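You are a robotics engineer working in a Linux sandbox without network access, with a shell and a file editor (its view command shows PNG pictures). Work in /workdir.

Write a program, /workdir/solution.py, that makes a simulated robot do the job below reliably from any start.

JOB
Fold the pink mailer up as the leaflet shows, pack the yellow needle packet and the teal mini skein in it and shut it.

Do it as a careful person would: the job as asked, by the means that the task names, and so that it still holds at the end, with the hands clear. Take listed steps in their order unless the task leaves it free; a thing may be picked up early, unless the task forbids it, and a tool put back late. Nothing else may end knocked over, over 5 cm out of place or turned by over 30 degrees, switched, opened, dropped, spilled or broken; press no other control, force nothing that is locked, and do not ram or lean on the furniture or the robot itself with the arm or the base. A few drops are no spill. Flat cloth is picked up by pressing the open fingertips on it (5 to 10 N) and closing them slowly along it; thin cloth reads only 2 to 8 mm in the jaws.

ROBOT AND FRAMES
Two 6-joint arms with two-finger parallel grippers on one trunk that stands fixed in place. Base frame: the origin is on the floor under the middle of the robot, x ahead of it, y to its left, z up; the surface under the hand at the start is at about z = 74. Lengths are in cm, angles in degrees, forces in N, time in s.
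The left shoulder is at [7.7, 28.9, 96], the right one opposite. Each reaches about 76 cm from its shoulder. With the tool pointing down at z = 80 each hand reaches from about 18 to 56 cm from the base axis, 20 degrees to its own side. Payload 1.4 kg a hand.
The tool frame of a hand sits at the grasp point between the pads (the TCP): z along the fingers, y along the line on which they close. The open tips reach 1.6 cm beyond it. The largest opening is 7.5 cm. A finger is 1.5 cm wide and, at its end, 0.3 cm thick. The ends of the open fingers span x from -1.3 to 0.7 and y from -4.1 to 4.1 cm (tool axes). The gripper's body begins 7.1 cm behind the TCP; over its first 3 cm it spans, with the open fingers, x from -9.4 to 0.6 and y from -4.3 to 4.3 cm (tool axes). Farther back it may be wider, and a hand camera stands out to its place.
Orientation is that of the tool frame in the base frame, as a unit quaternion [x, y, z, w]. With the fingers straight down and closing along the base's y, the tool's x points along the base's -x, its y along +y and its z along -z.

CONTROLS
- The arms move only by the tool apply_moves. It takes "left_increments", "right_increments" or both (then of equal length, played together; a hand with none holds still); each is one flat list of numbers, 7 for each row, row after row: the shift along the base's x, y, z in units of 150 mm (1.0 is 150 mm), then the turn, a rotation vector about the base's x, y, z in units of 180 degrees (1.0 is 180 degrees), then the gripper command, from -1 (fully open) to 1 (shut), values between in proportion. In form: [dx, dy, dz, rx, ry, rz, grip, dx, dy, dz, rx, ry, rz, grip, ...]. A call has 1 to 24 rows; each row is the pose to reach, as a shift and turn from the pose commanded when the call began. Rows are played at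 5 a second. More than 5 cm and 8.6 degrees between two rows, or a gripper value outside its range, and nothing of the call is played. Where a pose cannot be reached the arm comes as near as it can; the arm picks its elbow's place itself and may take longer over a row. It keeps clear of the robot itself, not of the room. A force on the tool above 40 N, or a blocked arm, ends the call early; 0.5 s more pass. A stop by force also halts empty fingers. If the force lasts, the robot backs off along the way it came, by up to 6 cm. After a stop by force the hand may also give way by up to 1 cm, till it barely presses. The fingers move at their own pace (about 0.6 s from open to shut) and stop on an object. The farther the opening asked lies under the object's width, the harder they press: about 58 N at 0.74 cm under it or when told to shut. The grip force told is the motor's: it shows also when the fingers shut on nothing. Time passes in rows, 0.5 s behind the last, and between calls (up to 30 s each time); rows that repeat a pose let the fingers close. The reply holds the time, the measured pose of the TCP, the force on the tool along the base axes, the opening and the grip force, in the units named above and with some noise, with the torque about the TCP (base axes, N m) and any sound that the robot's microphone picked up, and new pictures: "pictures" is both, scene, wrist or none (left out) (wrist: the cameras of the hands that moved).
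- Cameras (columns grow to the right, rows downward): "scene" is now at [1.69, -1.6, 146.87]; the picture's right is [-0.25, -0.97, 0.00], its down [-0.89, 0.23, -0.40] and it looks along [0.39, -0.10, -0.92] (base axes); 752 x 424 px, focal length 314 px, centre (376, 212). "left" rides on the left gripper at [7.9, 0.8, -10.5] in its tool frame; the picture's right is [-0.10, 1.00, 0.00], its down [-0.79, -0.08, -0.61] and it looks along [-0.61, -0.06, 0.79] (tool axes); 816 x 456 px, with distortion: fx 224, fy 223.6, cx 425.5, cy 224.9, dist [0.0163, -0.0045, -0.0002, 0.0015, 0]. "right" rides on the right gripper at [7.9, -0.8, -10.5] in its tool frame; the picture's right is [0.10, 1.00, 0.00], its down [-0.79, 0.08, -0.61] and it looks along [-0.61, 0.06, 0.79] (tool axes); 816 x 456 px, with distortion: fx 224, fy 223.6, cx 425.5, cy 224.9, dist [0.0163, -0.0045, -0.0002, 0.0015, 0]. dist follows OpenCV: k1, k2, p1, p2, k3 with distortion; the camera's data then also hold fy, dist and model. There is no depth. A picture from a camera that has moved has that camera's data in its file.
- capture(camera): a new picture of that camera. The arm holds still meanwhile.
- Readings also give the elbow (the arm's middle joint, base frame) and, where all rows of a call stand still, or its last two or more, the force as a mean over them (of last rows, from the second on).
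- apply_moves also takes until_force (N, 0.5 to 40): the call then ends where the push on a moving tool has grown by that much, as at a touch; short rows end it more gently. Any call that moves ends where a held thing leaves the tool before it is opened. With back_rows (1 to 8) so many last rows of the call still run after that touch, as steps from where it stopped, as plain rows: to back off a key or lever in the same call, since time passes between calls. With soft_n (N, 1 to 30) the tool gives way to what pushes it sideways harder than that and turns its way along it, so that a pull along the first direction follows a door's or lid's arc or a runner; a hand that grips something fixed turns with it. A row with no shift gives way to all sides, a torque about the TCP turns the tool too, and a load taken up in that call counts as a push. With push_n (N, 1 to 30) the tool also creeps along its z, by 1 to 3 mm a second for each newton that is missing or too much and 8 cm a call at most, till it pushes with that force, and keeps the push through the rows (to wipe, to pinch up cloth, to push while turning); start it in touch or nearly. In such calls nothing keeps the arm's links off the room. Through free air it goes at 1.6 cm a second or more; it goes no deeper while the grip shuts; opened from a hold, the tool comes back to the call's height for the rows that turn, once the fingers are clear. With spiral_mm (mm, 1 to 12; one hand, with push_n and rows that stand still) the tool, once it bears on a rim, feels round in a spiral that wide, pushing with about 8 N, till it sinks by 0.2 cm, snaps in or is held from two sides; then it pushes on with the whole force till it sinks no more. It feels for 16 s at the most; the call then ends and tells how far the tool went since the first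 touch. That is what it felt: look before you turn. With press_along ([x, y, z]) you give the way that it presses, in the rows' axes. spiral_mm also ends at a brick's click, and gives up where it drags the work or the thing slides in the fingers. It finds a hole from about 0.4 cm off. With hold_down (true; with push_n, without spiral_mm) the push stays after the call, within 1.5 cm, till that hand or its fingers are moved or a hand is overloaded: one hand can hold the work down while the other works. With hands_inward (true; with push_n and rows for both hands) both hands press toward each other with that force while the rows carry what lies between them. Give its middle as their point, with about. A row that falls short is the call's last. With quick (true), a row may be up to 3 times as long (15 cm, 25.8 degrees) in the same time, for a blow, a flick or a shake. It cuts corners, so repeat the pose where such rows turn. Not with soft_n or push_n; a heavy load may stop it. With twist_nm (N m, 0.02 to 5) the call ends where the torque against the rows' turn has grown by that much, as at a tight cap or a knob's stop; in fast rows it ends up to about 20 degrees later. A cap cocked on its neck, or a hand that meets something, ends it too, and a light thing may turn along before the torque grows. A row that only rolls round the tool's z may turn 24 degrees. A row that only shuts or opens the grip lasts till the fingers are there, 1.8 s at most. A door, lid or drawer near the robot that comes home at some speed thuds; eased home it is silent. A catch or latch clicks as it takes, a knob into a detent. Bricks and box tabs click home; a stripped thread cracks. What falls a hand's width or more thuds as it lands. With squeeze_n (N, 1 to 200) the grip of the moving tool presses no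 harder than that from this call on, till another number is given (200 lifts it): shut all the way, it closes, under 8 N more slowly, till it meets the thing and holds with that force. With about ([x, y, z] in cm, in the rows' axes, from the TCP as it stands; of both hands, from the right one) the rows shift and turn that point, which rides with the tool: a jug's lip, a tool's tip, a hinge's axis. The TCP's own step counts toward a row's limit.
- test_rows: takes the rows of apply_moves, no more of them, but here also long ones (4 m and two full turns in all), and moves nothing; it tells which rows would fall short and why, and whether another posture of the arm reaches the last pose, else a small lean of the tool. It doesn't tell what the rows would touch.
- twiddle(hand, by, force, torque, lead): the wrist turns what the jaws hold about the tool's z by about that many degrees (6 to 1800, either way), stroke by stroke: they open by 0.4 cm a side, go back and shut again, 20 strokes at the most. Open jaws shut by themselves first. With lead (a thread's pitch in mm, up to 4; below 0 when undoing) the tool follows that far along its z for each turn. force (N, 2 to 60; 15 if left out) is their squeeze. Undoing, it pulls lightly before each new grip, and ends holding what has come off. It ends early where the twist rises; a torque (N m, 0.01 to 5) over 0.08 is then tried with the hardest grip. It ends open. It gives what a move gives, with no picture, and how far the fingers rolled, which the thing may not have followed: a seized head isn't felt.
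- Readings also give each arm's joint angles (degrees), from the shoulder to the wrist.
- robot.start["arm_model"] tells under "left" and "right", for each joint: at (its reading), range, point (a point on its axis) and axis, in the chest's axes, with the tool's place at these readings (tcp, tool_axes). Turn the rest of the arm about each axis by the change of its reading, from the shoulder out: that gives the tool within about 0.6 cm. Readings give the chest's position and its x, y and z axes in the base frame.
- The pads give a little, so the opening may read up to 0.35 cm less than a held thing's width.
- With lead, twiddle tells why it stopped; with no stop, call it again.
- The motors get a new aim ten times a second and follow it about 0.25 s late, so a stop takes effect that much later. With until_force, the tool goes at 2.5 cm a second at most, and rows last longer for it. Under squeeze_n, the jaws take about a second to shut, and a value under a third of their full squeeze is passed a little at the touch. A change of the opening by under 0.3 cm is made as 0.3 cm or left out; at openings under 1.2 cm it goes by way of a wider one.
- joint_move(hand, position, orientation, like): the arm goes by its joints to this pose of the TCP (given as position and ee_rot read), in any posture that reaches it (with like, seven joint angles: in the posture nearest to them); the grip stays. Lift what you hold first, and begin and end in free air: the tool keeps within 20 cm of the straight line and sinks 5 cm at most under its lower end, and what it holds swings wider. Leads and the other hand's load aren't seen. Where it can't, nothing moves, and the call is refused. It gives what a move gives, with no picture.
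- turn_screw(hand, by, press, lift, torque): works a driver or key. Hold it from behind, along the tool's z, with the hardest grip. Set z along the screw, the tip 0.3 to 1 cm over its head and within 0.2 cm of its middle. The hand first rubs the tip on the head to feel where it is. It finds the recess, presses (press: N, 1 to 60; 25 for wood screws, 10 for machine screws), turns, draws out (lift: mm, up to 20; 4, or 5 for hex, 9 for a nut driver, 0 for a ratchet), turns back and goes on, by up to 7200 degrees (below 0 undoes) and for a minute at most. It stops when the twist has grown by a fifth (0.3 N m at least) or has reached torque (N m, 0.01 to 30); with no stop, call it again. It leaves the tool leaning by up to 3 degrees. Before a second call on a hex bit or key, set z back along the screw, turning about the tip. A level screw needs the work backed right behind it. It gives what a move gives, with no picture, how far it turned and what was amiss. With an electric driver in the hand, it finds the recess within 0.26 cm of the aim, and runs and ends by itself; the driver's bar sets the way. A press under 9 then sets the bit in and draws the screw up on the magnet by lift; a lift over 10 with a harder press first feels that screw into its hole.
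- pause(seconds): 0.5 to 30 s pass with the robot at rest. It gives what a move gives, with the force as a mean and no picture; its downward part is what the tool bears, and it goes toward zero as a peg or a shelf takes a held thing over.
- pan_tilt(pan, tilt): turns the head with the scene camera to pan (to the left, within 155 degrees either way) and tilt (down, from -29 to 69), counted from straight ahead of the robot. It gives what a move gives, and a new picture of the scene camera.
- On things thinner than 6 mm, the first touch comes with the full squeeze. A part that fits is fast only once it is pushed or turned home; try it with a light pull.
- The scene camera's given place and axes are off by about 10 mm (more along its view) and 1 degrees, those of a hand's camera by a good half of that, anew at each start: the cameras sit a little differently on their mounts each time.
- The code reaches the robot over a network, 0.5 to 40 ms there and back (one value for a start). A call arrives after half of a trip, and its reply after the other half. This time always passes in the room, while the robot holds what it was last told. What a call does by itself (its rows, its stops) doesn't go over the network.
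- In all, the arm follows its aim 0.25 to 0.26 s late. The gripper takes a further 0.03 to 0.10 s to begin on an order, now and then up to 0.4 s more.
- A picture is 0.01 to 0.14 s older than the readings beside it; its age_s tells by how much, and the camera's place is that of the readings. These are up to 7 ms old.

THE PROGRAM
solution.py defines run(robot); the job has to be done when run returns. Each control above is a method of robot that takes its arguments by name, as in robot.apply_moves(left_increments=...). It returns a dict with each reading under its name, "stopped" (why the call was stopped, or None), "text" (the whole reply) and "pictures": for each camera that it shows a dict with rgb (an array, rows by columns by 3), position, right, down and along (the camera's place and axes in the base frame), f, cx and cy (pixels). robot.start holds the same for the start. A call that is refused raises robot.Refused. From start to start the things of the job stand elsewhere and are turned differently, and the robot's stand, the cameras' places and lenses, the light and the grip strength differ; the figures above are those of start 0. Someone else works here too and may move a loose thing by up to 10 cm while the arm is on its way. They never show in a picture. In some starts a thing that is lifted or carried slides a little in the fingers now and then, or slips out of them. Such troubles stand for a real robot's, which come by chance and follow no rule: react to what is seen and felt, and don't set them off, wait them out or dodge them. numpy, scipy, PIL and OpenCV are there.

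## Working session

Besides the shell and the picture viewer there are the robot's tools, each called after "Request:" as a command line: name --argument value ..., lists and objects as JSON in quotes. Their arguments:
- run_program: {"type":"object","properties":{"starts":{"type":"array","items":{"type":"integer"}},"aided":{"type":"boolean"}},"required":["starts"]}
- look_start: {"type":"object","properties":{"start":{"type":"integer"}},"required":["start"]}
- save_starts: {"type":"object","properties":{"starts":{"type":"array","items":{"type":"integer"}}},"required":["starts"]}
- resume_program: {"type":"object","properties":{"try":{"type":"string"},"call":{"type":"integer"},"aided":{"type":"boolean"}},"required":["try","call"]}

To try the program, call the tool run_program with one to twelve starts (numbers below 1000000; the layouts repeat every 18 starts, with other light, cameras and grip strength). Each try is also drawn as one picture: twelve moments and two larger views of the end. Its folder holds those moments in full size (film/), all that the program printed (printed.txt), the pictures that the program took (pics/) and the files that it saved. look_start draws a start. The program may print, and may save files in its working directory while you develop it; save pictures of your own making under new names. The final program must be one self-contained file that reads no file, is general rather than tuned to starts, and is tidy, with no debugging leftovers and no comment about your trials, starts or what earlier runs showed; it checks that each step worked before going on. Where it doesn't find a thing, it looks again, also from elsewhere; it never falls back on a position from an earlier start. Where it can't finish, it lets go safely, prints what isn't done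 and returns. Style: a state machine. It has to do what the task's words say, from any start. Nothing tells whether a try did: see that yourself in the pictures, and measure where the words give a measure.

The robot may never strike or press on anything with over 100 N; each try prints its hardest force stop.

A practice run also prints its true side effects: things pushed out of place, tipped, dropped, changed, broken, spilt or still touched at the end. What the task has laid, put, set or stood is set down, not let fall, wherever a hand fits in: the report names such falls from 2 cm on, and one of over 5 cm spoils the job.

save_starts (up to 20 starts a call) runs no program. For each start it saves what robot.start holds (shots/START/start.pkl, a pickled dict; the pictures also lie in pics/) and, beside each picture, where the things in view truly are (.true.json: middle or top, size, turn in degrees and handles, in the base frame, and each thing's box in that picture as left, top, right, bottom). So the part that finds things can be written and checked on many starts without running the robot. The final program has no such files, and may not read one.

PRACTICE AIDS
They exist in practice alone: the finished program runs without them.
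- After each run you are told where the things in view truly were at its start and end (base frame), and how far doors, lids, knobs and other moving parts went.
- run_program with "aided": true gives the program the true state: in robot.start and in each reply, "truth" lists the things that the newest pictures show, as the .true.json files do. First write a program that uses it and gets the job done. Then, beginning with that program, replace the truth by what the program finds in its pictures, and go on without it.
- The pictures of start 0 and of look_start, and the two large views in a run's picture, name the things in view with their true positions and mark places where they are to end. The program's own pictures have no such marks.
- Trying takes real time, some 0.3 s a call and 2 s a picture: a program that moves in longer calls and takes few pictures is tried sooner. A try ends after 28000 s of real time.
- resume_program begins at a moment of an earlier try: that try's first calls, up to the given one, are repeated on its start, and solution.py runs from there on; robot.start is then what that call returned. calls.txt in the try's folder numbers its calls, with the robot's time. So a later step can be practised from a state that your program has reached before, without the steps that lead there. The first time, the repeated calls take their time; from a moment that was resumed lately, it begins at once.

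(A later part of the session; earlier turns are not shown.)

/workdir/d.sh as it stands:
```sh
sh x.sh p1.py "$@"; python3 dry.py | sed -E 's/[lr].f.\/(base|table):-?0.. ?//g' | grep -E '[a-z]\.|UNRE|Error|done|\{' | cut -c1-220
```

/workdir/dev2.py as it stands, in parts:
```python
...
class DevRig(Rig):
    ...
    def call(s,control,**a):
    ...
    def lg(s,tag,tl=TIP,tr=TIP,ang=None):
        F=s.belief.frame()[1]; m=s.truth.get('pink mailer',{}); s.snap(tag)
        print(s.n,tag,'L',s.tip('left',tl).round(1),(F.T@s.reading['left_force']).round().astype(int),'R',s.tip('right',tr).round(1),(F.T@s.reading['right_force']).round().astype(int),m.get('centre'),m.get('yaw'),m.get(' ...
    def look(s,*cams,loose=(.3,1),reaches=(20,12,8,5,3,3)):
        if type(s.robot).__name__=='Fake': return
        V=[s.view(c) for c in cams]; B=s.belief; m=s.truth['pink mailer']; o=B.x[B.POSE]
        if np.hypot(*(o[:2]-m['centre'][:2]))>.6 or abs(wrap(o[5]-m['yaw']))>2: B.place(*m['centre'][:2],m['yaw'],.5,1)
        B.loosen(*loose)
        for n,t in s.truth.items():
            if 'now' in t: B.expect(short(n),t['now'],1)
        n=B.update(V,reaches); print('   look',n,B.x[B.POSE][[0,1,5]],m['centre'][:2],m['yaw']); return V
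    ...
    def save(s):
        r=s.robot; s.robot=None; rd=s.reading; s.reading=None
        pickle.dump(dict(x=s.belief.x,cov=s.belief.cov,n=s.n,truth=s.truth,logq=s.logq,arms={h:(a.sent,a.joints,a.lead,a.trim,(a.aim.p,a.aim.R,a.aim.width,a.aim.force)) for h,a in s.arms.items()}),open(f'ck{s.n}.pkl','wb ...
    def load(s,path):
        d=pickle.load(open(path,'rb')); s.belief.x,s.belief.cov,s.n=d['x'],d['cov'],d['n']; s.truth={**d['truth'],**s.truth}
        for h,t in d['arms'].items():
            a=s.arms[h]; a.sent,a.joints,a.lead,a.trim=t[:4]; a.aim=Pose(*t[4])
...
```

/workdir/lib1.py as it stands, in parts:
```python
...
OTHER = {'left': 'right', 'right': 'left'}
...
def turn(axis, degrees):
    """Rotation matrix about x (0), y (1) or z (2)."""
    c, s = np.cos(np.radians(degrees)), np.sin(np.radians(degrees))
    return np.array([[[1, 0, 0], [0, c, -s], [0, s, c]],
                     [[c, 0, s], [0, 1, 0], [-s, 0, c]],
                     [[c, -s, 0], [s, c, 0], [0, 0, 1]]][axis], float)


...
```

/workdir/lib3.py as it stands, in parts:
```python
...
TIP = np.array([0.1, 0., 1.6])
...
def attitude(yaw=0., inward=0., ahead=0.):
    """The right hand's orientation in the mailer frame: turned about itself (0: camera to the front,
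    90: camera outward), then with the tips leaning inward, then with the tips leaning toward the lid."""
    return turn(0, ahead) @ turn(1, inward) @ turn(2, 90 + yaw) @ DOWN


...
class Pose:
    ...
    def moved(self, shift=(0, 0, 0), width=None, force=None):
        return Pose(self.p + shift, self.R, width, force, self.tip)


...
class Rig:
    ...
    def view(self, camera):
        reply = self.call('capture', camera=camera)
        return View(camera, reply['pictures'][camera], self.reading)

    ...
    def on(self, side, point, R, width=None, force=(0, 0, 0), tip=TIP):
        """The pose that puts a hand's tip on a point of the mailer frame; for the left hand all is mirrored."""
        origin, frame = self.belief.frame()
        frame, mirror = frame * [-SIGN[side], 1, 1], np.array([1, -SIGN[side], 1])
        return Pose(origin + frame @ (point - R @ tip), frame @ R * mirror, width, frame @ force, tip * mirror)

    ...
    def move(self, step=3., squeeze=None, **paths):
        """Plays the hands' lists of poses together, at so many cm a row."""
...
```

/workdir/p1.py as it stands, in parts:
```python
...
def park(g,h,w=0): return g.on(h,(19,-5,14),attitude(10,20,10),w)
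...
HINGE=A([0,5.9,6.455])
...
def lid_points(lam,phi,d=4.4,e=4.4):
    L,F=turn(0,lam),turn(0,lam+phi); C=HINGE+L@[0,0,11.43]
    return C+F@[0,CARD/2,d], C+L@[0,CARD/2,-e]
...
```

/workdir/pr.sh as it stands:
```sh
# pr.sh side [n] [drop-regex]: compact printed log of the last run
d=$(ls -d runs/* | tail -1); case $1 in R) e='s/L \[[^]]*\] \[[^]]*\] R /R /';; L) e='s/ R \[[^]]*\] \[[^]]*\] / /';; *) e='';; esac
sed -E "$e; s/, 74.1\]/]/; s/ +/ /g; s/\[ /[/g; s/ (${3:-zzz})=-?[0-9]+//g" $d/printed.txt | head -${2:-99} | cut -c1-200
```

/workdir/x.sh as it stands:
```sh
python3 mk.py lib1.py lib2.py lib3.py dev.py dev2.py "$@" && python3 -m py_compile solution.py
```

```bash
cd /workdir
cat >> p1.py <<'EOF'
def wall_press(g,h,z=0,f=0): return g.on(h,(8.85,-2.5,6.6+z),attitude(0,33,18),0,(0,0,-f))
def lean_lid(g,h,top=48):
    o=OTHER[h]; lam0=g.truth['lid']['now']+g.truth['back wall']['now']-90
    def P(lam,f=0,up=0): T=turn(0,lam); return g.on(h,HINGE+T@[2.5,.45,9.6]+[0,0,up],attitude(90,45,-5),0,T@[0,-f,0])
    g.move(**{o:wall_press(g,o,3),h:[g.on(h,(16,8,18),attitude(90,45,0),0)]}); g.move(step=.6,**{o:[wall_press(g,o,.1),wall_press(g,o,0,10)]}); g.lg('wall held')
    g.move(**{h:[P(lam0-14).moved((0,-7,0)),P(lam0-14)]}); g.lg('behind lid')
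    for a in (10,30,top):
        g.move(step=.8,**{h:[P(x,2.5) for x in (a-10,a)]}); g.lg(f'l{a}',ang=dict(lid=a))
    g.call('pause',seconds=5)
    g.move(step=1.5,**{h:[P(x) for x in (35,20,5)]}); g.lg('back',ang=dict(lid=22)); g.move(**{h:P(5,up=6)})
    g.move(step=1,**{o:wall_press(g,o,1)}); g.move(**{o:park(g,o)})
def fork_lid(g,h,top=119):
    lam0,phi0=(g.truth['lid']['now']+g.truth['back wall']['now']-90,g.truth['tuck flap']['now']) if type(g.robot).__name__!='Fake' else (22,62); INL=25
    def push(lam,phi,f,up=0):
        k=np.interp(phi,(62,90),(7.5,6.4)); return g.on(h,lid_points(lam,phi)[0]+[0,0,up],attitude(90,INL,-3),k,(0,0,-f),TIP+[0,k/2,0])
    def fork(lam,phi,f=3):
        pf,pl=lid_points(lam,phi); w=np.linalg.norm(pl-pf); return g.on(h,pf,attitude(90,INL,lam-(180-phi)/2),w,(0,0,-f),TIP+[0,w/2,0])
    def press(lam,ahead,ww,f): return g.on(h,lid_points(lam,top)[1],attitude(90,INL,ahead),ww,(0,0,-f),TIP+[0,-ww/2,0])
    FT=lambda:TIP+[0,g.arms[h].aim.width/2,0]
    g.move(**{h:push(lam0,phi0,0,2.5)}); g.look(h); g.lg('above flap',tr=FT(),ang=dict(lid=lam0,flap=phi0)); g.save()
    g.move(step=.7,**{h:push(lam0,phi0,0)}); g.lg('touch',tr=FT())
    for k in (.33,.66,1):
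        lam,phi=lam0+(42-lam0)*k,phi0+(90-phi0)*k
        g.move(step=.6,**{h:push(lam,phi,3*k)}); g.lg(f'p{lam:.0f}/{phi:.0f}',tr=FT(),ang=dict(lid=lam,flap=phi))
    for lam,phi in ((44,100),(46,110),(48,top),(56,top),(63,top),(70,top)):
        g.move(step=.6,**{h:fork(lam,phi)}); g.lg(f'k{lam}/{phi}',tr=FT(),ang=dict(lid=lam,flap=phi))
    g.save(); w=g.arms[h].aim.width
    g.move(step=.6,**{h:[press(70,22,w+.5,3),press(72,8,7.5,4)]}); g.lg('let go',ang=dict(lid=72,flap=100))
    for lam in (78,86,92):
        g.move(step=.6,**{h:press(lam,5,7.5,6)}); g.lg(f'd{lam}',ang=dict(lid=lam,flap=90))
    g.call('pause',seconds=15); g.lg('held')
    g.move(step=1,**{h:press(90,5,7.5,0).moved((0,0,5))}); g.lg('up'); g.move(**{h:park(g,h)}); g.call('pause',seconds=20); g.lg('later')
EOF
cat > e34.py <<'EOF'
TRAY=dict(front=89,back=89,RBE=90,RFE=90,LBE=90,LFE=90,RO=90,RT=90,RI=90,LO=90,LT=90,LI=90)
def run(robot):
    g=DevRig(robot); g.load('/workdir/runs/048_start6/ck355.pkl'); g.lg('start',ang=dict(TRAY,RW=91,LW=91,flap=62,lid=-10))
    lean_lid(g,'right'); g.view('scene'); g.save(); fork_lid(g,'right'); g.view('scene'); g.save()
EOF
sh d.sh e34.py
```

```text
1 wall held l.f+/LFE:0.0 l.f+/LO:-0.1 l.f+/LT:-0.1 l.f+/LI:0.0 l.f-/LFE:0.1 l.f-/LO:0.2 l.f-/LT:-0.1 l.f-/LI:-0.1
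2 behind lid l.f+/LFE:0.0 l.f+/LO:-0.1 l.f+/LT:-0.1 l.f+/LI:0.0 l.f-/LFE:0.1 l.f-/LO:0.2 l.f-/LT:-0.1 l.f-/LI:-0.1
3 l10 l.f+/LFE:0.0 l.f+/LO:-0.1 l.f+/LT:-0.1 l.f+/LI:0.0 l.f-/LFE:0.1 l.f-/LO:0.2 l.f-/LT:-0.1 l.f-/LI:-0.1 r.f+/lid:-0.4 r.f+/flap:-0.4 r.f-/lid:-0.0 r.f-/flap:0.5
4 l30 l.f+/LFE:0.0 l.f+/LO:-0.1 l.f+/LT:-0.1 l.f+/LI:0.0 l.f-/LFE:0.1 l.f-/LO:0.2 l.f-/LT:-0.1 l.f-/LI:-0.1 l.f-/LW:0.6 r.f+/lid:-0.3 r.f+/flap:0.1 r.f-/lid:-0.1
5 l48 l.f+/LFE:0.0 l.f+/LO:-0.1 l.f+/LT:-0.1 l.f+/LI:0.0 l.f+/LW:0.4 l.f-/LFE:0.1 l.f-/LO:0.2 l.f-/LT:-0.1 l.f-/LI:-0.1 l.f-/LW:0.3 r.f+/lid:-0.2 r.f+/flap:0.5 r.f-/lid:-0.1
6 back l.f+/LFE:0.0 l.f+/LO:-0.1 l.f+/LT:-0.1 l.f+/LI:0.0 l.f-/LFE:0.1 l.f-/LO:0.2 l.f-/LT:-0.1 l.f-/LI:-0.1
8 touch r.f+/flap:-0.3
9 p29/71 r.f+/flap:-0.2
10 p35/80 r.f+/flap:-0.1 r.f-/lid:0.3
11 p42/90 r.f+/flap:-0.1 r.f-/lid:-0.2
12 k44/100 r.f+/flap:-0.1 r.f-/lid:-0.2
13 k46/110 r.f+/flap:-0.1 r.f-/lid:-0.2
14 k48/119 r.f+/flap:-0.0 r.f-/lid:-0.2
15 k56/119 r.f+/flap:-0.0 r.f-/lid:-0.2
16 k63/119 r.f+/flap:-0.0 r.f-/lid:-0.1
17 k70/119 r.f+/front:0.2 r.f+/flap:0.0 r.f-/lid:-0.1
18 let go r.f-/lid:-0.2
19 d78 r.f-/lid:-0.2
20 d86 r.f-/lid:-0.2
21 d92 r.f-/lid:-0.2
22 held r.f-/lid:-0.2
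dry done {}
```

Request:
resume_program --try "048_start6" --call 355 --aided true

```text
start 6: the program ran to its end; ended at 749 s after 33 calls; force stops 0; side effects: kit box lid is still touched; kit box right side is still touched; kit box flap is still touched; picture: runs/049_start6/film.png
truly, at the start (base frame, cm): pink mailer middle [42.3, -0.2, 74.1], turned -72.0 degrees; yellow needle packet middle [32.3, -41.0, 74.8], turned -42.0 degrees; pink mailer inside top [42.7, -0.1, 74.3], turned -72.0 degrees; teal mini skein middle [47.6, 26.1, 75.7], turned -33.0 degrees; pink mailer left front ear middle [30.3, 8.1, 74.1], turned to -0.0 degrees (shut 90.0, open 0.0); pink mailer right front ear middle [37.4, -14.0, 74.1], turned to -0.0 degrees (shut 90.0, open 0.0); pink mailer left outer wall middle [38.5, 11.7, 74.1], turned to -0.0 degrees (shut 90.0, open 0.0); pink mailer left wall top middle [37.4, 15.0, 74.1], turned to 0.0 degrees (shut 90.0, open 0.0); pink mailer left inner wall middle [36.4, 18.3, 74.1], turned to 0.0 degrees (shut 90.0, open 0.0); pink mailer front wall middle [33.8, -3.0, 74.1], turned to 0.0 degrees (shut 90.0, open 0.0); pink mailer right outer wall middle [46.2, -12.1, 74.1], turned to -0.0 degrees (shut 90.0, open 0.0); pink mailer right wall top middle [47.3, -15.4, 74.1], turned to 0.0 degrees (shut 90.0, open 0.0); pink mailer right inner wall middle [48.3, -18.7, 74.1], turned to 0.0 degrees (shut 90.0, open 0.0); pink mailer left back ear middle [47.3, 13.6, 74.1], turned to 0.0 degrees (shut 90.0, open 0.0); pink mailer back wall middle [51.0, 2.6, 74.1], turned to -0.0 degrees (shut 90.0, open 0.0); pink mailer right back ear middle [54.4, -8.5, 74.1], turned to 0.0 degrees (shut 90.0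, open 0.0)
truly, at the end (base frame, cm): pink mailer middle [26.7, -10.1, 76.9], turned 172.0 degrees; yellow needle packet middle [23.3, -11.1, 77.3], turned -97.0 degrees; pink mailer inside top [26.7, -10.5, 77.0], turned 172.0 degrees; teal mini skein middle [29.1, -11.4, 78.9], turned -98.0 degrees; pink mailer lid middle [24.4, -19.1, 87.0], turned to -7.4 degrees (shut 90.0, open 0.0); pink mailer tuck flap middle [23.7, -18.9, 94.2], turned to 67.5 degrees (shut 90.0, open 0.0); pink mailer right lid wing middle [16.6, -15.8, 87.0], turned to 90.3 degrees (shut 90.0, open 0.0); pink mailer left lid wing middle [32.7, -18.1, 88.7], turned to 90.8 degrees (shut 90.0, open 0.0); pink mailer right wall top middle [17.1, -10.3, 82.1], turned to 84.7 degrees (shut 90.0, open 0.0); pink mailer back wall middle [25.7, -16.5, 78.6], turned to 90.6 degrees (shut 90.0, open 0.0); pink mailer right inner wall middle [17.8, -9.6, 79.2], turned to 94.6 degrees (shut 90.0, open 0.0); pink mailer right outer wall middle [17.2, -9.5, 79.0], turned to 90.4 degrees (shut 90.0, open 0.0); pink mailer left wall top middle [34.8, -12.8, 83.9], turned to 89.5 degrees (shut 90.0, open 0.0); pink mailer front wall middle [27.0, -5.1, 81.3], turned to 90.0 degrees (shut 90.0, open 0.0); pink mailer left inner wall middle [34.8, -12.0, 80.9], turned to 89.8 degrees (shut 90.0, open 0.0); pink mailer left outer wall middle [35.5, -12.1, 80.9], turned to 89.6 degrees (shut 90.0, open 0.0)
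truly, parts that move: pink mailer left front ear turns from 90 (shut) to 0 (open) degrees: -0 at the start, -0 to -0 on the way, -0 at the end; pink mailer right front ear turns from 90 (shut) to 0 (open) degrees: -0 at the start, -0 to -0 on the way, -0 at the end; pink mailer left outer wall turns from 90 (shut) to 0 (open) degrees: -0 at the start, -0 to 90.4 on the way, 89.6 at the end; pink mailer left wall top turns from 90 (shut) to 0 (open) degrees: 0 at the start, 0 to 90.5 on the way, 89.5 at the end; pink mailer left inner wall turns from 90 (shut) to 0 (open) degrees: 0 at the start, 0 to 89.8 on the way, 89.8 at the end; pink mailer front wall turns from 90 (shut) to 0 (open) degrees: 0 at the start, 0 to 90.2 on the way, 90 at the end; pink mailer right outer wall turns from 90 (shut) to 0 (open) degrees: -0 at the start, -0 to 90.4 on the way, 90.4 at the end; pink mailer right wall top turns from 90 (shut) to 0 (open) degrees: 0 at the start, 0 to 85.6 on the way, 84.7 at the end
k46/110 L [-19.4  -4.8  14.1] [ 0 -1 -1] R [ 0.4 -3.7 10.8] [ 0 -1  5] [29.2, 1.1, 74.2] -113.0 0 back=91 front=90 LBE=90 LFE=90 LI=89 LW=91 LO=90 LT=90 lid=10 RBE=90 RFE=90 RI=94 RW=90 RO=90 RT=86 flap=72
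376 k48/119 L [-19.4  -4.8  14.1] [0 1 0] R [ 0.5 -3.2 10.1] [-1 -3 18] [29.2, 1.1, 74.6] -113.0 4 back=91 front=90 LBE=90 LFE=90 LI=89 LW=91 LO=90 LT=90 lid=20 RBE=90 RFE=90 RI=94 RW=90 RO=90 RT=86 flap=73
377 k56/119 L [-19.4  -4.8  14.1] [0 0 0] R [ 0.5 -3.1  8.8] [-1 -2 11] [29.2, 1.0, 75.7] -112.0 15 back=91 front=90 LBE=90 LFE=90 LI=89 LW=91 LO=90 LT=90 lid=42 RBE=90 RFE=90 RI=94 RW=90 RO=90 RT=86 flap=71
378 k63/119 L [-19.4  -4.8  14.1] [ 0  0 -1] R [ 0.6 -3.2  7.8] [-1  0 10] [29.3, 1.0, 76.1] -112.0 19 back=91 front=90 LBE=90 LFE=90 LI=89 LW=91 LO=90 LT=90 lid=54 RBE=90 RFE=90 RI=94 RW=90 RO=90 RT=86 flap=71
379 k70/119 L [-19.4  -4.8  14.1] [0 1 0] R [ 0.7 -3.2  6.9] [ 2 -5 15] [29.2, 1.0, 75.6] -111.0 14 back=86 front=90 LBE=90 LFE=90 LI=89 LW=91 LO=90 LT=90 lid=60 RBE=90 RFE=90 RI=94 RW=90 RO=90 RT=85 flap=71
saved 379
380 let go L [-19.4  -4.8  14.1] [1 1 0] R [-0.2 -2.2  9.1] [ 3  0 15] [30.8, 0.8, 74.2] -109.0 0 back=90 front=90 LBE=90 LFE=90 LI=90 LW=91 LO=90 LT=90 lid=30 RBE=90 RFE=90 RI=94 RW=90 RO=90 RT=85 flap=70
381 d78 L [-19.4  -4.8  14.1] [ 0  0 -1] R [-0.2 -1.5  8.8] [ 3  0 22] [30.9, 0.8, 74.9] -110.0 8 back=90 front=90 LBE=90 LFE=90 LI=90 LW=91 LO=90 LT=90 lid=38 RBE=90 RFE=90 RI=94 RW=90 RO=90 RT=85 flap=70
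382 d86 L [-19.4  -4.8  14.1] [ 1 -1  0] R [ 0.  -0.7  8. ] [ 2  3 24] [31.1, 0.7, 75.9] -109.0 17 back=89 front=90 LBE=90 LFE=90 LI=90 LW=91 LO=90 LT=90 lid=52 RBE=90 RFE=90 RI=94 RW=90 RO=90 RT=85 flap=70
383 d92 L [-19.4  -4.8  14.1] [ 0 -1  0] R [ 0.1 -0.5  7.4] [ 4  3 28] [31.1, 0.7, 75.9] -109.0 17 back=86 front=90 LBE=90 LFE=90 LI=90 LW=91 LO=90 LT=90 lid=56 RBE=90 RFE=90 RI=94 RW=90 RO=90 RT=85 flap=70
384 held L [-19.4  -4.8  14.1] [0 0 0] R [-0.1 -0.4  7.4] [ 5  1 28] [31.0, 0.9, 75.9] -109.0 17 back=85 front=90 LBE=90 LFE=90 LI=90 LW=91 LO=90 LT=90 lid=58 RBE=90 RFE=90 RI=94 RW=90 RO=90 RT=85 flap=70
385 up L [-19.4  -4.8  14.1] [-1  0  0] R [-0.2 -4.7 11.3] [-1  0 -1] [28.1, 1.7, 74.1] -110.0 0 back=90 front=90 LBE=90 LFE=90 LI=90 LW=91 LO=90 LT=90 lid=23 RBE=90 RFE=90 RI=94 RW=90 RO=90 RT=85 flap=60
387 later L [-19.4  -4.8  14.1] [0 0 0] R [18.9 -4.2 13.8] [0 2 0] [26.7, -10.1, 76.9] 172.0 15 back=91 front=90 LBE=90 LFE=90 LI=90 LW=91 LO=90 LT=90 lid=-7 RBE=90 RFE=90 RI=95 RW=90 RO=90 RT=85 flap=68
saved 388
```

```bash
cd /workdir; sh pr.sh B 99 '[LR](BE|FE|I|O|T)|front|back'
```

```text
355 start L [-19. -4.9 14. ] [0 -1 1] R [19.6 -5.1 13.9] [0 -2 -1] [39.7, 0.3] -89.0 0 LW=91 lid=-10 RW=91 flap=61
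357 wall held L [-8.8 -2.9 6.5] [-4 -1 14] R [16.3 8. 17.8] [-1 -3 0] [39.7, 0.1] -89.0 0 LW=91 lid=-10 RW=90 flap=61
358 behind lid L [-8.8 -2.9 6.5] [-4 0 13] R [2.7 10.2 14.8] [1 -3 0] [39.7, 0.1] -89.0 0 LW=91 lid=-10 RW=90 flap=61
359 l10 L [-8.7 -3. 6.5] [-1 0 11] R [2.9 3.9 15.5] [0 4 1] [38.7, -0.4, 74.2] -96.0 0 LW=91 lid=6 RW=90 flap=61
360 l30 L [-9.8 -3.6 5.5] [0 -2 1] R [2.9 0.4 14.4] [0 2 0] [34.8, -0.7] -108.0 0 LW=91 lid=3 RW=90 flap=61
361 l48 L [-9.9 -3.6 5.3] [0 0 1] R [3. -1.9 12.7] [-1 3 -1] [32.6, -0.2] -109.0 0 LW=91 lid=3 RW=90 flap=61
363 back L [-9.9 -3.6 5.3] [-1 0 0] R [2.6 5.7 15.9] [1 -3 0] [32.6, -0.2] -109.0 0 LW=91 lid=2 RW=90 flap=61
saved 367
 look 45 [32.66 -0.41 -109.29] [32.6, -0.2] -109.0
369 above flap L [-19.5 -4.9 14.1] [0 0 0] R [-4.3 7.6 22.4] [2 -1 -1] [32.6, -0.2] -109.0 0 LW=91 lid=2 RW=90 flap=61
saved 369
370 touch L [-19.5 -4.8 14.1] [1 1 0] R [0.3 1.3 19.7] [-2 1 1] [32.6, -0.2] -109.0 0 LW=91 lid=4 RW=90 flap=62
371 p16/70 L [-19.5 -4.8 14.1] [-1 1 -1] R [0.2 -1.5 17.6] [-2 2 3] [32.5, -0.2, 74.2] -109.0 0 LW=91 lid=15 RW=90 flap=78
372 p29/80 L [-19.5 -4.8 14.1] [0 1 0] R [0.4 -3.8 14.7] [-1 1 0] [30.7, 0.5] -110.0 0 LW=91 lid=4 RW=90 flap=62
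373 p42/90 L [-19.5 -4.8 14.1] [-1 0 0] R [0.6 -4.8 11.4] [2 1 2] [29.3, 1.0] -112.0 0 LW=91 lid=5 RW=90 flap=67
 STOP 374 stopped in row 2 (right hand): the held thing left the tool; the commanded pose is now the measured one
374 k44/100 L [-19.5 -4.8 14.1] [-1 1 1] R [0.5 -4.5 11. ] [1 0 5] [29.2, 1.1] -112.0 0 LW=91 lid=8 RW=90 flap=69
 STOP 375 stopped in row 2 (right hand): the held thing left the tool; the commanded pose is now the measured one
375 k46/110 L [-19.4 -4.8 14.1] [0 -1 -1] R [0.4 -3.7 10.8] [0 -1 5] [29.2, 1.1, 74.2] -113.0 0 LW=91 lid=10 RW=90 flap=72
376 k48/119 L [-19.4 -4.8 14.1] [0 1 0] R [0.5 -3.2 10.1] [-1 -3 18] [29.2, 1.1, 74.6] -113.0 4 LW=91 lid=20 RW=90 flap=73
377 k56/119 L [-19.4 -4.8 14.1] [0 0 0] R [0.5 -3.1 8.8] [-1 -2 11] [29.2, 1.0, 75.7] -112.0 15 LW=91 lid=42 RW=90 flap=71
378 k63/119 L [-19.4 -4.8 14.1] [0 0 -1] R [0.6 -3.2 7.8] [-1 0 10] [29.3, 1.0, 76.1] -112.0 19 LW=91 lid=54 RW=90 flap=71
379 k70/119 L [-19.4 -4.8 14.1] [0 1 0] R [0.7 -3.2 6.9] [2 -5 15] [29.2, 1.0, 75.6] -111.0 14 LW=91 lid=60 RW=90 flap=71
saved 379
380 let go L [-19.4 -4.8 14.1] [1 1 0] R [-0.2 -2.2 9.1] [3 0 15] [30.8, 0.8, 74.2] -109.0 0 LW=91 lid=30 RW=90 flap=70
381 d78 L [-19.4 -4.8 14.1] [0 0 -1] R [-0.2 -1.5 8.8] [3 0 22] [30.9, 0.8, 74.9] -110.0 8 LW=91 lid=38 RW=90 flap=70
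382 d86 L [-19.4 -4.8 14.1] [1 -1 0] R [0. -0.7 8. ] [2 3 24] [31.1, 0.7, 75.9] -109.0 17 LW=91 lid=52 RW=90 flap=70
383 d92 L [-19.4 -4.8 14.1] [0 -1 0] R [0.1 -0.5 7.4] [4 3 28] [31.1, 0.7, 75.9] -109.0 17 LW=91 lid=56 RW=90 flap=70
384 held L [-19.4 -4.8 14.1] [0 0 0] R [-0.1 -0.4 7.4] [5 1 28] [31.0, 0.9, 75.9] -109.0 17 LW=91 lid=58 RW=90 flap=70
385 up L [-19.4 -4.8 14.1] [-1 0 0] R [-0.2 -4.7 11.3] [-1 0 -1] [28.1, 1.7] -110.0 0 LW=91 lid=23 RW=90 flap=60
387 later L [-19.4 -4.8 14.1] [0 0 0] R [18.9 -4.2 13.8] [0 2 0] [26.7, -10.1, 76.9] 172.0 15 LW=91 lid=-7 RW=90 flap=68
saved 388
```

```bash
cd /workdir
python3 - <<'EOF'
s=open('p1.py').read()
s=s.replace("HINGE+T@[2.5,.45,9.6]+[0,0,up],attitude(90,45,-5)","HINGE+T@[-6.3,.45,9.9]+[0,0,up],attitude(90,42,-5)").replace("wall_press(g,o,0,10)","wall_press(g,o,0,14)").replace("(8.85,-2.5,6.6+z)","(8.8,-2.3,6.6+z)")
s=s.replace("g.move(**{h:[P(lam0-14).moved((0,-7,0)),P(lam0-14)]})","g.move(**{h:[P(lam0-16).moved((0,-14,0)),P(lam0-16)]})").replace("g.move(**{h:P(5,up=6)})","g.move(**{h:P(5,up=5).moved((0,-8,0))})")
open('p1.py','w').write(s)
EOF
sh d.sh e34.py | sed -E 's/l.f.\/L(FE|O|T|I):[-0-9.]* ?//g' | head -12
```

```text
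1 wall held 
behind lid {'right': (array([50.45,  5.81, 90.33]), array([ 32.34,  65.12,  25.62,  65.84,  53.98, -51.49]))}
2 behind lid r.q:None
l10 {'right': (array([49.71,  5.8 , 90.55]), array([ 32.76,  60.44,  34.27,  61.57,  54.14, -51.  ]))}
3 l10 r.f+/lid:-0.4 r.f+/flap:-0.4 r.f-/lid:-0.0 r.f-/flap:0.4 l.body/r.f+:2.6
4 l30 l.f-/LW:0.5 r.f+/lid:-0.2 r.f+/flap:0.1 r.f-/lid:-0.1 l.body/r.f+:2.4
5 l48 l.f+/LW:0.4 l.f-/LW:0.2 r.f+/lid:-0.2 r.f+/flap:0.4 r.f-/lid:-0.0 l.body/r.f-:2.2
6 back l.body/r.f+:2.6
8 touch r.f+/flap:-0.3
9 p29/71 r.f+/flap:-0.2
10 p35/80 r.f+/flap:-0.1 r.f-/lid:0.3
11 p42/90 r.f+/flap:-0.1 r.f-/lid:-0.2
```

```bash
cd /workdir; python3 - <<'EOF'
s=open('p1.py').read()
s=s.replace("HINGE+T@[-6.3,.45,9.9]+[0,0,up],attitude(90,42,-5)","HINGE+T@[-6.3,np.interp(lam,(-10,40),(1.4,.5)),9.9]+[0,0,up],attitude(90,45,np.interp(lam,(-20,30),(12,0)))").replace("P(lam0-16)","P(lam0-7)")
open('p1.py','w').write(s)
EOF
sh d.sh e34.py | sed -E 's/l.f.\/L(FE|O|T|I):[-0-9.]* ?//g' | head -8
```

```text
1 wall held 
2 behind lid r.f+/lid:0.1 r.f+/flap:0.1 r.body/flap:-0.3
3 l10 r.f+/lid:-0.1 r.f+/flap:-0.1 r.f-/lid:0.5 r.cam/lid:0.6 l.body/r.f+:2.7
4 l30 l.f-/LW:0.5 r.f+/lid:-0.1 r.f+/flap:0.1 r.f-/lid:0.1 l.body/r.f-:2.6
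5 l48 l.f+/LW:0.4 l.f-/LW:0.2 r.f+/lid:-0.2 r.f+/flap:0.3 r.f-/lid:-0.0 l.body/r.f-:2.5
6 back l.body/r.f+:2.7
8 touch r.f+/flap:-0.3
9 p29/71 r.f+/flap:-0.2
```

Request:
resume_program --try "048_start6" --call 355 --aided true

```text
start 6: the program crashed; ended at 687 s after 12 calls; force stops 0; side effects: none; picture: runs/050_start6/film.png
truly, at the start (base frame, cm): pink mailer middle [42.3, -0.2, 74.1], turned -72.0 degrees; yellow needle packet middle [32.3, -41.0, 74.8], turned -42.0 degrees; pink mailer inside top [42.7, -0.1, 74.3], turned -72.0 degrees; teal mini skein middle [47.6, 26.1, 75.7], turned -33.0 degrees; pink mailer left front ear middle [30.3, 8.1, 74.1], turned to -0.0 degrees (shut 90.0, open 0.0); pink mailer right front ear middle [37.4, -14.0, 74.1], turned to -0.0 degrees (shut 90.0, open 0.0); pink mailer left outer wall middle [38.5, 11.7, 74.1], turned to -0.0 degrees (shut 90.0, open 0.0); pink mailer left wall top middle [37.4, 15.0, 74.1], turned to 0.0 degrees (shut 90.0, open 0.0); pink mailer left inner wall middle [36.4, 18.3, 74.1], turned to 0.0 degrees (shut 90.0, open 0.0); pink mailer front wall middle [33.8, -3.0, 74.1], turned to 0.0 degrees (shut 90.0, open 0.0); pink mailer right outer wall middle [46.2, -12.1, 74.1], turned to -0.0 degrees (shut 90.0, open 0.0); pink mailer right wall top middle [47.3, -15.4, 74.1], turned to 0.0 degrees (shut 90.0, open 0.0); pink mailer right inner wall middle [48.3, -18.7, 74.1], turned to 0.0 degrees (shut 90.0, open 0.0); pink mailer left back ear middle [47.3, 13.6, 74.1], turned to 0.0 degrees (shut 90.0, open 0.0); pink mailer back wall middle [51.0, 2.6, 74.1], turned to -0.0 degrees (shut 90.0, open 0.0); pink mailer right back ear middle [54.4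, -8.5, 74.1], turned to 0.0 degrees (shut 90.0, open 0.0)
truly, at the end (base frame, cm): pink mailer middle [43.5, 2.2, 74.1], turned -63.0 degrees; yellow needle packet middle [45.1, -0.3, 75.1], turned 27.0 degrees; pink mailer inside top [43.9, 2.4, 74.3], turned -63.0 degrees; teal mini skein middle [43.0, 4.9, 76.0], turned 26.0 degrees; pink mailer tuck flap middle [49.3, 5.1, 93.9], turned to 48.9 degrees (shut 90.0, open 0.0); pink mailer right lid wing middle [51.5, -3.0, 86.6], turned to 90.6 degrees (shut 90.0, open 0.0); pink mailer left lid wing middle [44.2, 11.6, 86.6], turned to 93.0 degrees (shut 90.0, open 0.0); pink mailer lid middle [49.9, 5.4, 86.1], turned to -9.9 degrees (shut 90.0, open 0.0); pink mailer left wall top middle [39.5, 10.2, 80.5], turned to 90.3 degrees (shut 90.0, open 0.0); pink mailer left outer wall middle [39.3, 10.5, 77.3], turned to 89.6 degrees (shut 90.0, open 0.0); pink mailer right wall top middle [47.6, -5.9, 80.5], turned to 85.6 degrees (shut 90.0, open 0.0); pink mailer left inner wall middle [39.7, 9.9, 77.3], turned to 89.1 degrees (shut 90.0, open 0.0); pink mailer left front ear middle [36.6, 8.8, 77.2], turned to 89.5 degrees (shut 90.0, open 0.0); pink mailer left back ear middle [42.5, 11.7, 77.2], turned to 89.5 degrees (shut 90.0, open 0.0); pink mailer right inner wall middle [47.4, -5.5, 77.4], turned to 93.7 degrees (shut 90.0, open 0.0); pink mailer right outer wall middle [47.8, -6.2, 77.3], turned to 89.6 degrees (shut 90.0, open 0.0)
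truly, parts that move: pink mailer left front ear turns from 90 (shut) to 0 (open) degrees: -0 at the start, -0 to 89.5 on the way, 89.5 at the end; pink mailer right front ear turns from 90 (shut) to 0 (open) degrees: -0 at the start, -0 to -0 on the way, -0 at the end; pink mailer left outer wall turns from 90 (shut) to 0 (open) degrees: -0 at the start, -0 to 90.4 on the way, 89.6 at the end; pink mailer left wall top turns from 90 (shut) to 0 (open) degrees: 0 at the start, 0 to 90.5 on the way, 90.3 at the end; pink mailer left inner wall turns from 90 (shut) to 0 (open) degrees: 0 at the start, 0 to 89.1 on the way, 89.1 at the end; pink mailer front wall turns from 90 (shut) to 0 (open) degrees: 0 at the start, 0 to 90 on the way, 90 at the end; pink mailer right outer wall turns from 90 (shut) to 0 (open) degrees: -0 at the start, -0 to 89.6 on the way, 89.6 at the end; pink mailer right wall top turns from 90 (shut) to 0 (open) degrees: 0 at the start, 0 to 85.6 on the way, 85.6 at the end
355 start L [-19.   -4.9  14. ] [ 0 -1  1] R [19.6 -5.1 13.9] [ 0 -2 -1] [39.7, 0.3, 74.1] -89.0 0 back=89 front=90 LBE=90 LFE=90 LI=89 LW=91 LO=90 LT=90 lid=-10 RBE=90 RFE=90 RI=94 RW=91 RO=90 RT=86 flap=61
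357 wall held L [-8.7 -2.8  6.5] [-3 -1 17] R [16.3  8.  17.7] [-1 -2  0] [39.8, 0.1, 74.1] -89.0 0 back=89 front=90 LBE=90 LFE=90 LI=89 LW=91 LO=90 LT=90 lid=-10 RBE=90 RFE=90 RI=94 RW=91 RO=90 RT=86 flap=61
358 behind lid L [-8.7 -2.9  6.4] [ 0 -1 14] R [-6.1 10.  15.2] [ 2 -2  0] [43.5, 2.2, 74.2] -63.0 0 back=88 front=90 LBE=90 LFE=90 LI=89 LW=96 LO=90 LT=90 lid=-18 RBE=90 RFE=90 RI=94 RW=92 RO=90 RT=86 flap=46
359 l10 L [-8.7 -2.9  6.4] [-1 -1 14] R [-6.   3.9 15.6] [-1  3  0] [43.5, 2.2, 74.1] -63.0 0 back=89 front=90 LBE=90 LFE=90 LI=89 LW=98 LO=90 LT=90 lid=-12 RBE=90 RFE=90 RI=94 RW=91 RO=90 RT=86 flap=49
360 l30 L [-8.7 -2.9  6.4] [-1  1 14] R [-5.9  0.3 14.6] [-1  2  0] [43.5, 2.2, 74.1] -63.0 0 back=89 front=90 LBE=90 LFE=90 LI=89 LW=98 LO=90 LT=90 lid=-12 RBE=90 RFE=90 RI=94 RW=91 RO=90 RT=86 flap=49
361 l48 L [-8.7 -2.9  6.4] [-1  0 15] R [-5.6 -2.3 12.6] [-2  2  0] [43.5, 2.2, 74.1] -63.0 0 back=89 front=90 LBE=90 LFE=90 LI=89 LW=98 LO=90 LT=90 lid=-12 RBE=90 RFE=90 RI=94 RW=91 RO=90 RT=86 flap=49
363 back L [-8.7 -2.9  6.4] [-1 -1 14] R [-6.3  6.2 16.2] [0 0 0] [43.5, 2.2, 74.1] -63.0 0 back=89 front=90 LBE=90 LFE=90 LI=89 LW=98 LO=90 LT=90 lid=-12 RBE=90 RFE=90 RI=94 RW=91 RO=90 RT=86 flap=49
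saved 367
Traceback (most recent call last):
  File "solution.py", line 919, in run
    lean_lid(g,'right'); g.view('scene'); g.save(); fork_lid(g,'right'); g.view('scene'); g.save()
                                                    ~~~~~~~~^^^^^^^^^^^
  File "solution.py", line 903, in fork_lid
    g.move(**{h:push(lam0,phi0,0,2.5)}); g.look(h); g.lg('above flap',tr=FT(),ang=dict(lid=lam0,flap=phi0)); g.save()
    ~~~~~~^^^^^^^^^^^^^^^^^^^^^^^^^^^^^
  File "solution.py", line 517, in move
    rows.append({side: Pose(*self.command(side, pose), pose.width) for side, pose in poses.items()})
                             ~~~~~~~~~~~~^^^^^^^^^^^^
  File "solution.py", line 493, in command
    raise Trouble(f'the {side} arm cannot reach {np.round(pose.p)}')
<run_path>.Trouble: the right arm cannot reach [48. -1. 98.]
```

```bash
cd /workdir; sh pr.sh B 99 '[LR](BE|FE|I|O|T)|front|back'
```

```text
355 start L [-19. -4.9 14. ] [0 -1 1] R [19.6 -5.1 13.9] [0 -2 -1] [39.7, 0.3] -89.0 0 LW=91 lid=-10 RW=91 flap=61
357 wall held L [-8.7 -2.8 6.5] [-3 -1 17] R [16.3 8. 17.7] [-1 -2 0] [39.8, 0.1] -89.0 0 LW=91 lid=-10 RW=91 flap=61
358 behind lid L [-8.7 -2.9 6.4] [0 -1 14] R [-6.1 10. 15.2] [2 -2 0] [43.5, 2.2, 74.2] -63.0 0 LW=96 lid=-18 RW=92 flap=46
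359 l10 L [-8.7 -2.9 6.4] [-1 -1 14] R [-6. 3.9 15.6] [-1 3 0] [43.5, 2.2] -63.0 0 LW=98 lid=-12 RW=91 flap=49
360 l30 L [-8.7 -2.9 6.4] [-1 1 14] R [-5.9 0.3 14.6] [-1 2 0] [43.5, 2.2] -63.0 0 LW=98 lid=-12 RW=91 flap=49
361 l48 L [-8.7 -2.9 6.4] [-1 0 15] R [-5.6 -2.3 12.6] [-2 2 0] [43.5, 2.2] -63.0 0 LW=98 lid=-12 RW=91 flap=49
363 back L [-8.7 -2.9 6.4] [-1 -1 14] R [-6.3 6.2 16.2] [0 0 0] [43.5, 2.2] -63.0 0 LW=98 lid=-12 RW=91 flap=49
saved 367
Traceback (most recent call last):
 File "solution.py", line 919, in run
 lean_lid(g,'right'); g.view('scene'); g.save(); fork_lid(g,'right'); g.view('scene'); g.save()
 ~~~~~~~~^^^^^^^^^^^
 File "solution.py", line 903, in fork_lid
 g.move(**{h:push(lam0,phi0,0,2.5)}); g.look(h); g.lg('above flap',tr=FT(),ang=dict(lid=lam0,flap=phi0)); g.save()
 ~~~~~~^^^^^^^^^^^^^^^^^^^^^^^^^^^^^
 File "solution.py", line 517, in move
 rows.append({side: Pose(*self.command(side, pose), pose.width) for side, pose in poses.items()})
 ~~~~~~~~~~~~^^^^^^^^^^^^
 File "solution.py", line 493, in command
 raise Trouble(f'the {side} arm cannot reach {np.round(pose.p)}')
<run_path>.Trouble: the right arm cannot reach [48. -1. 98.]
```

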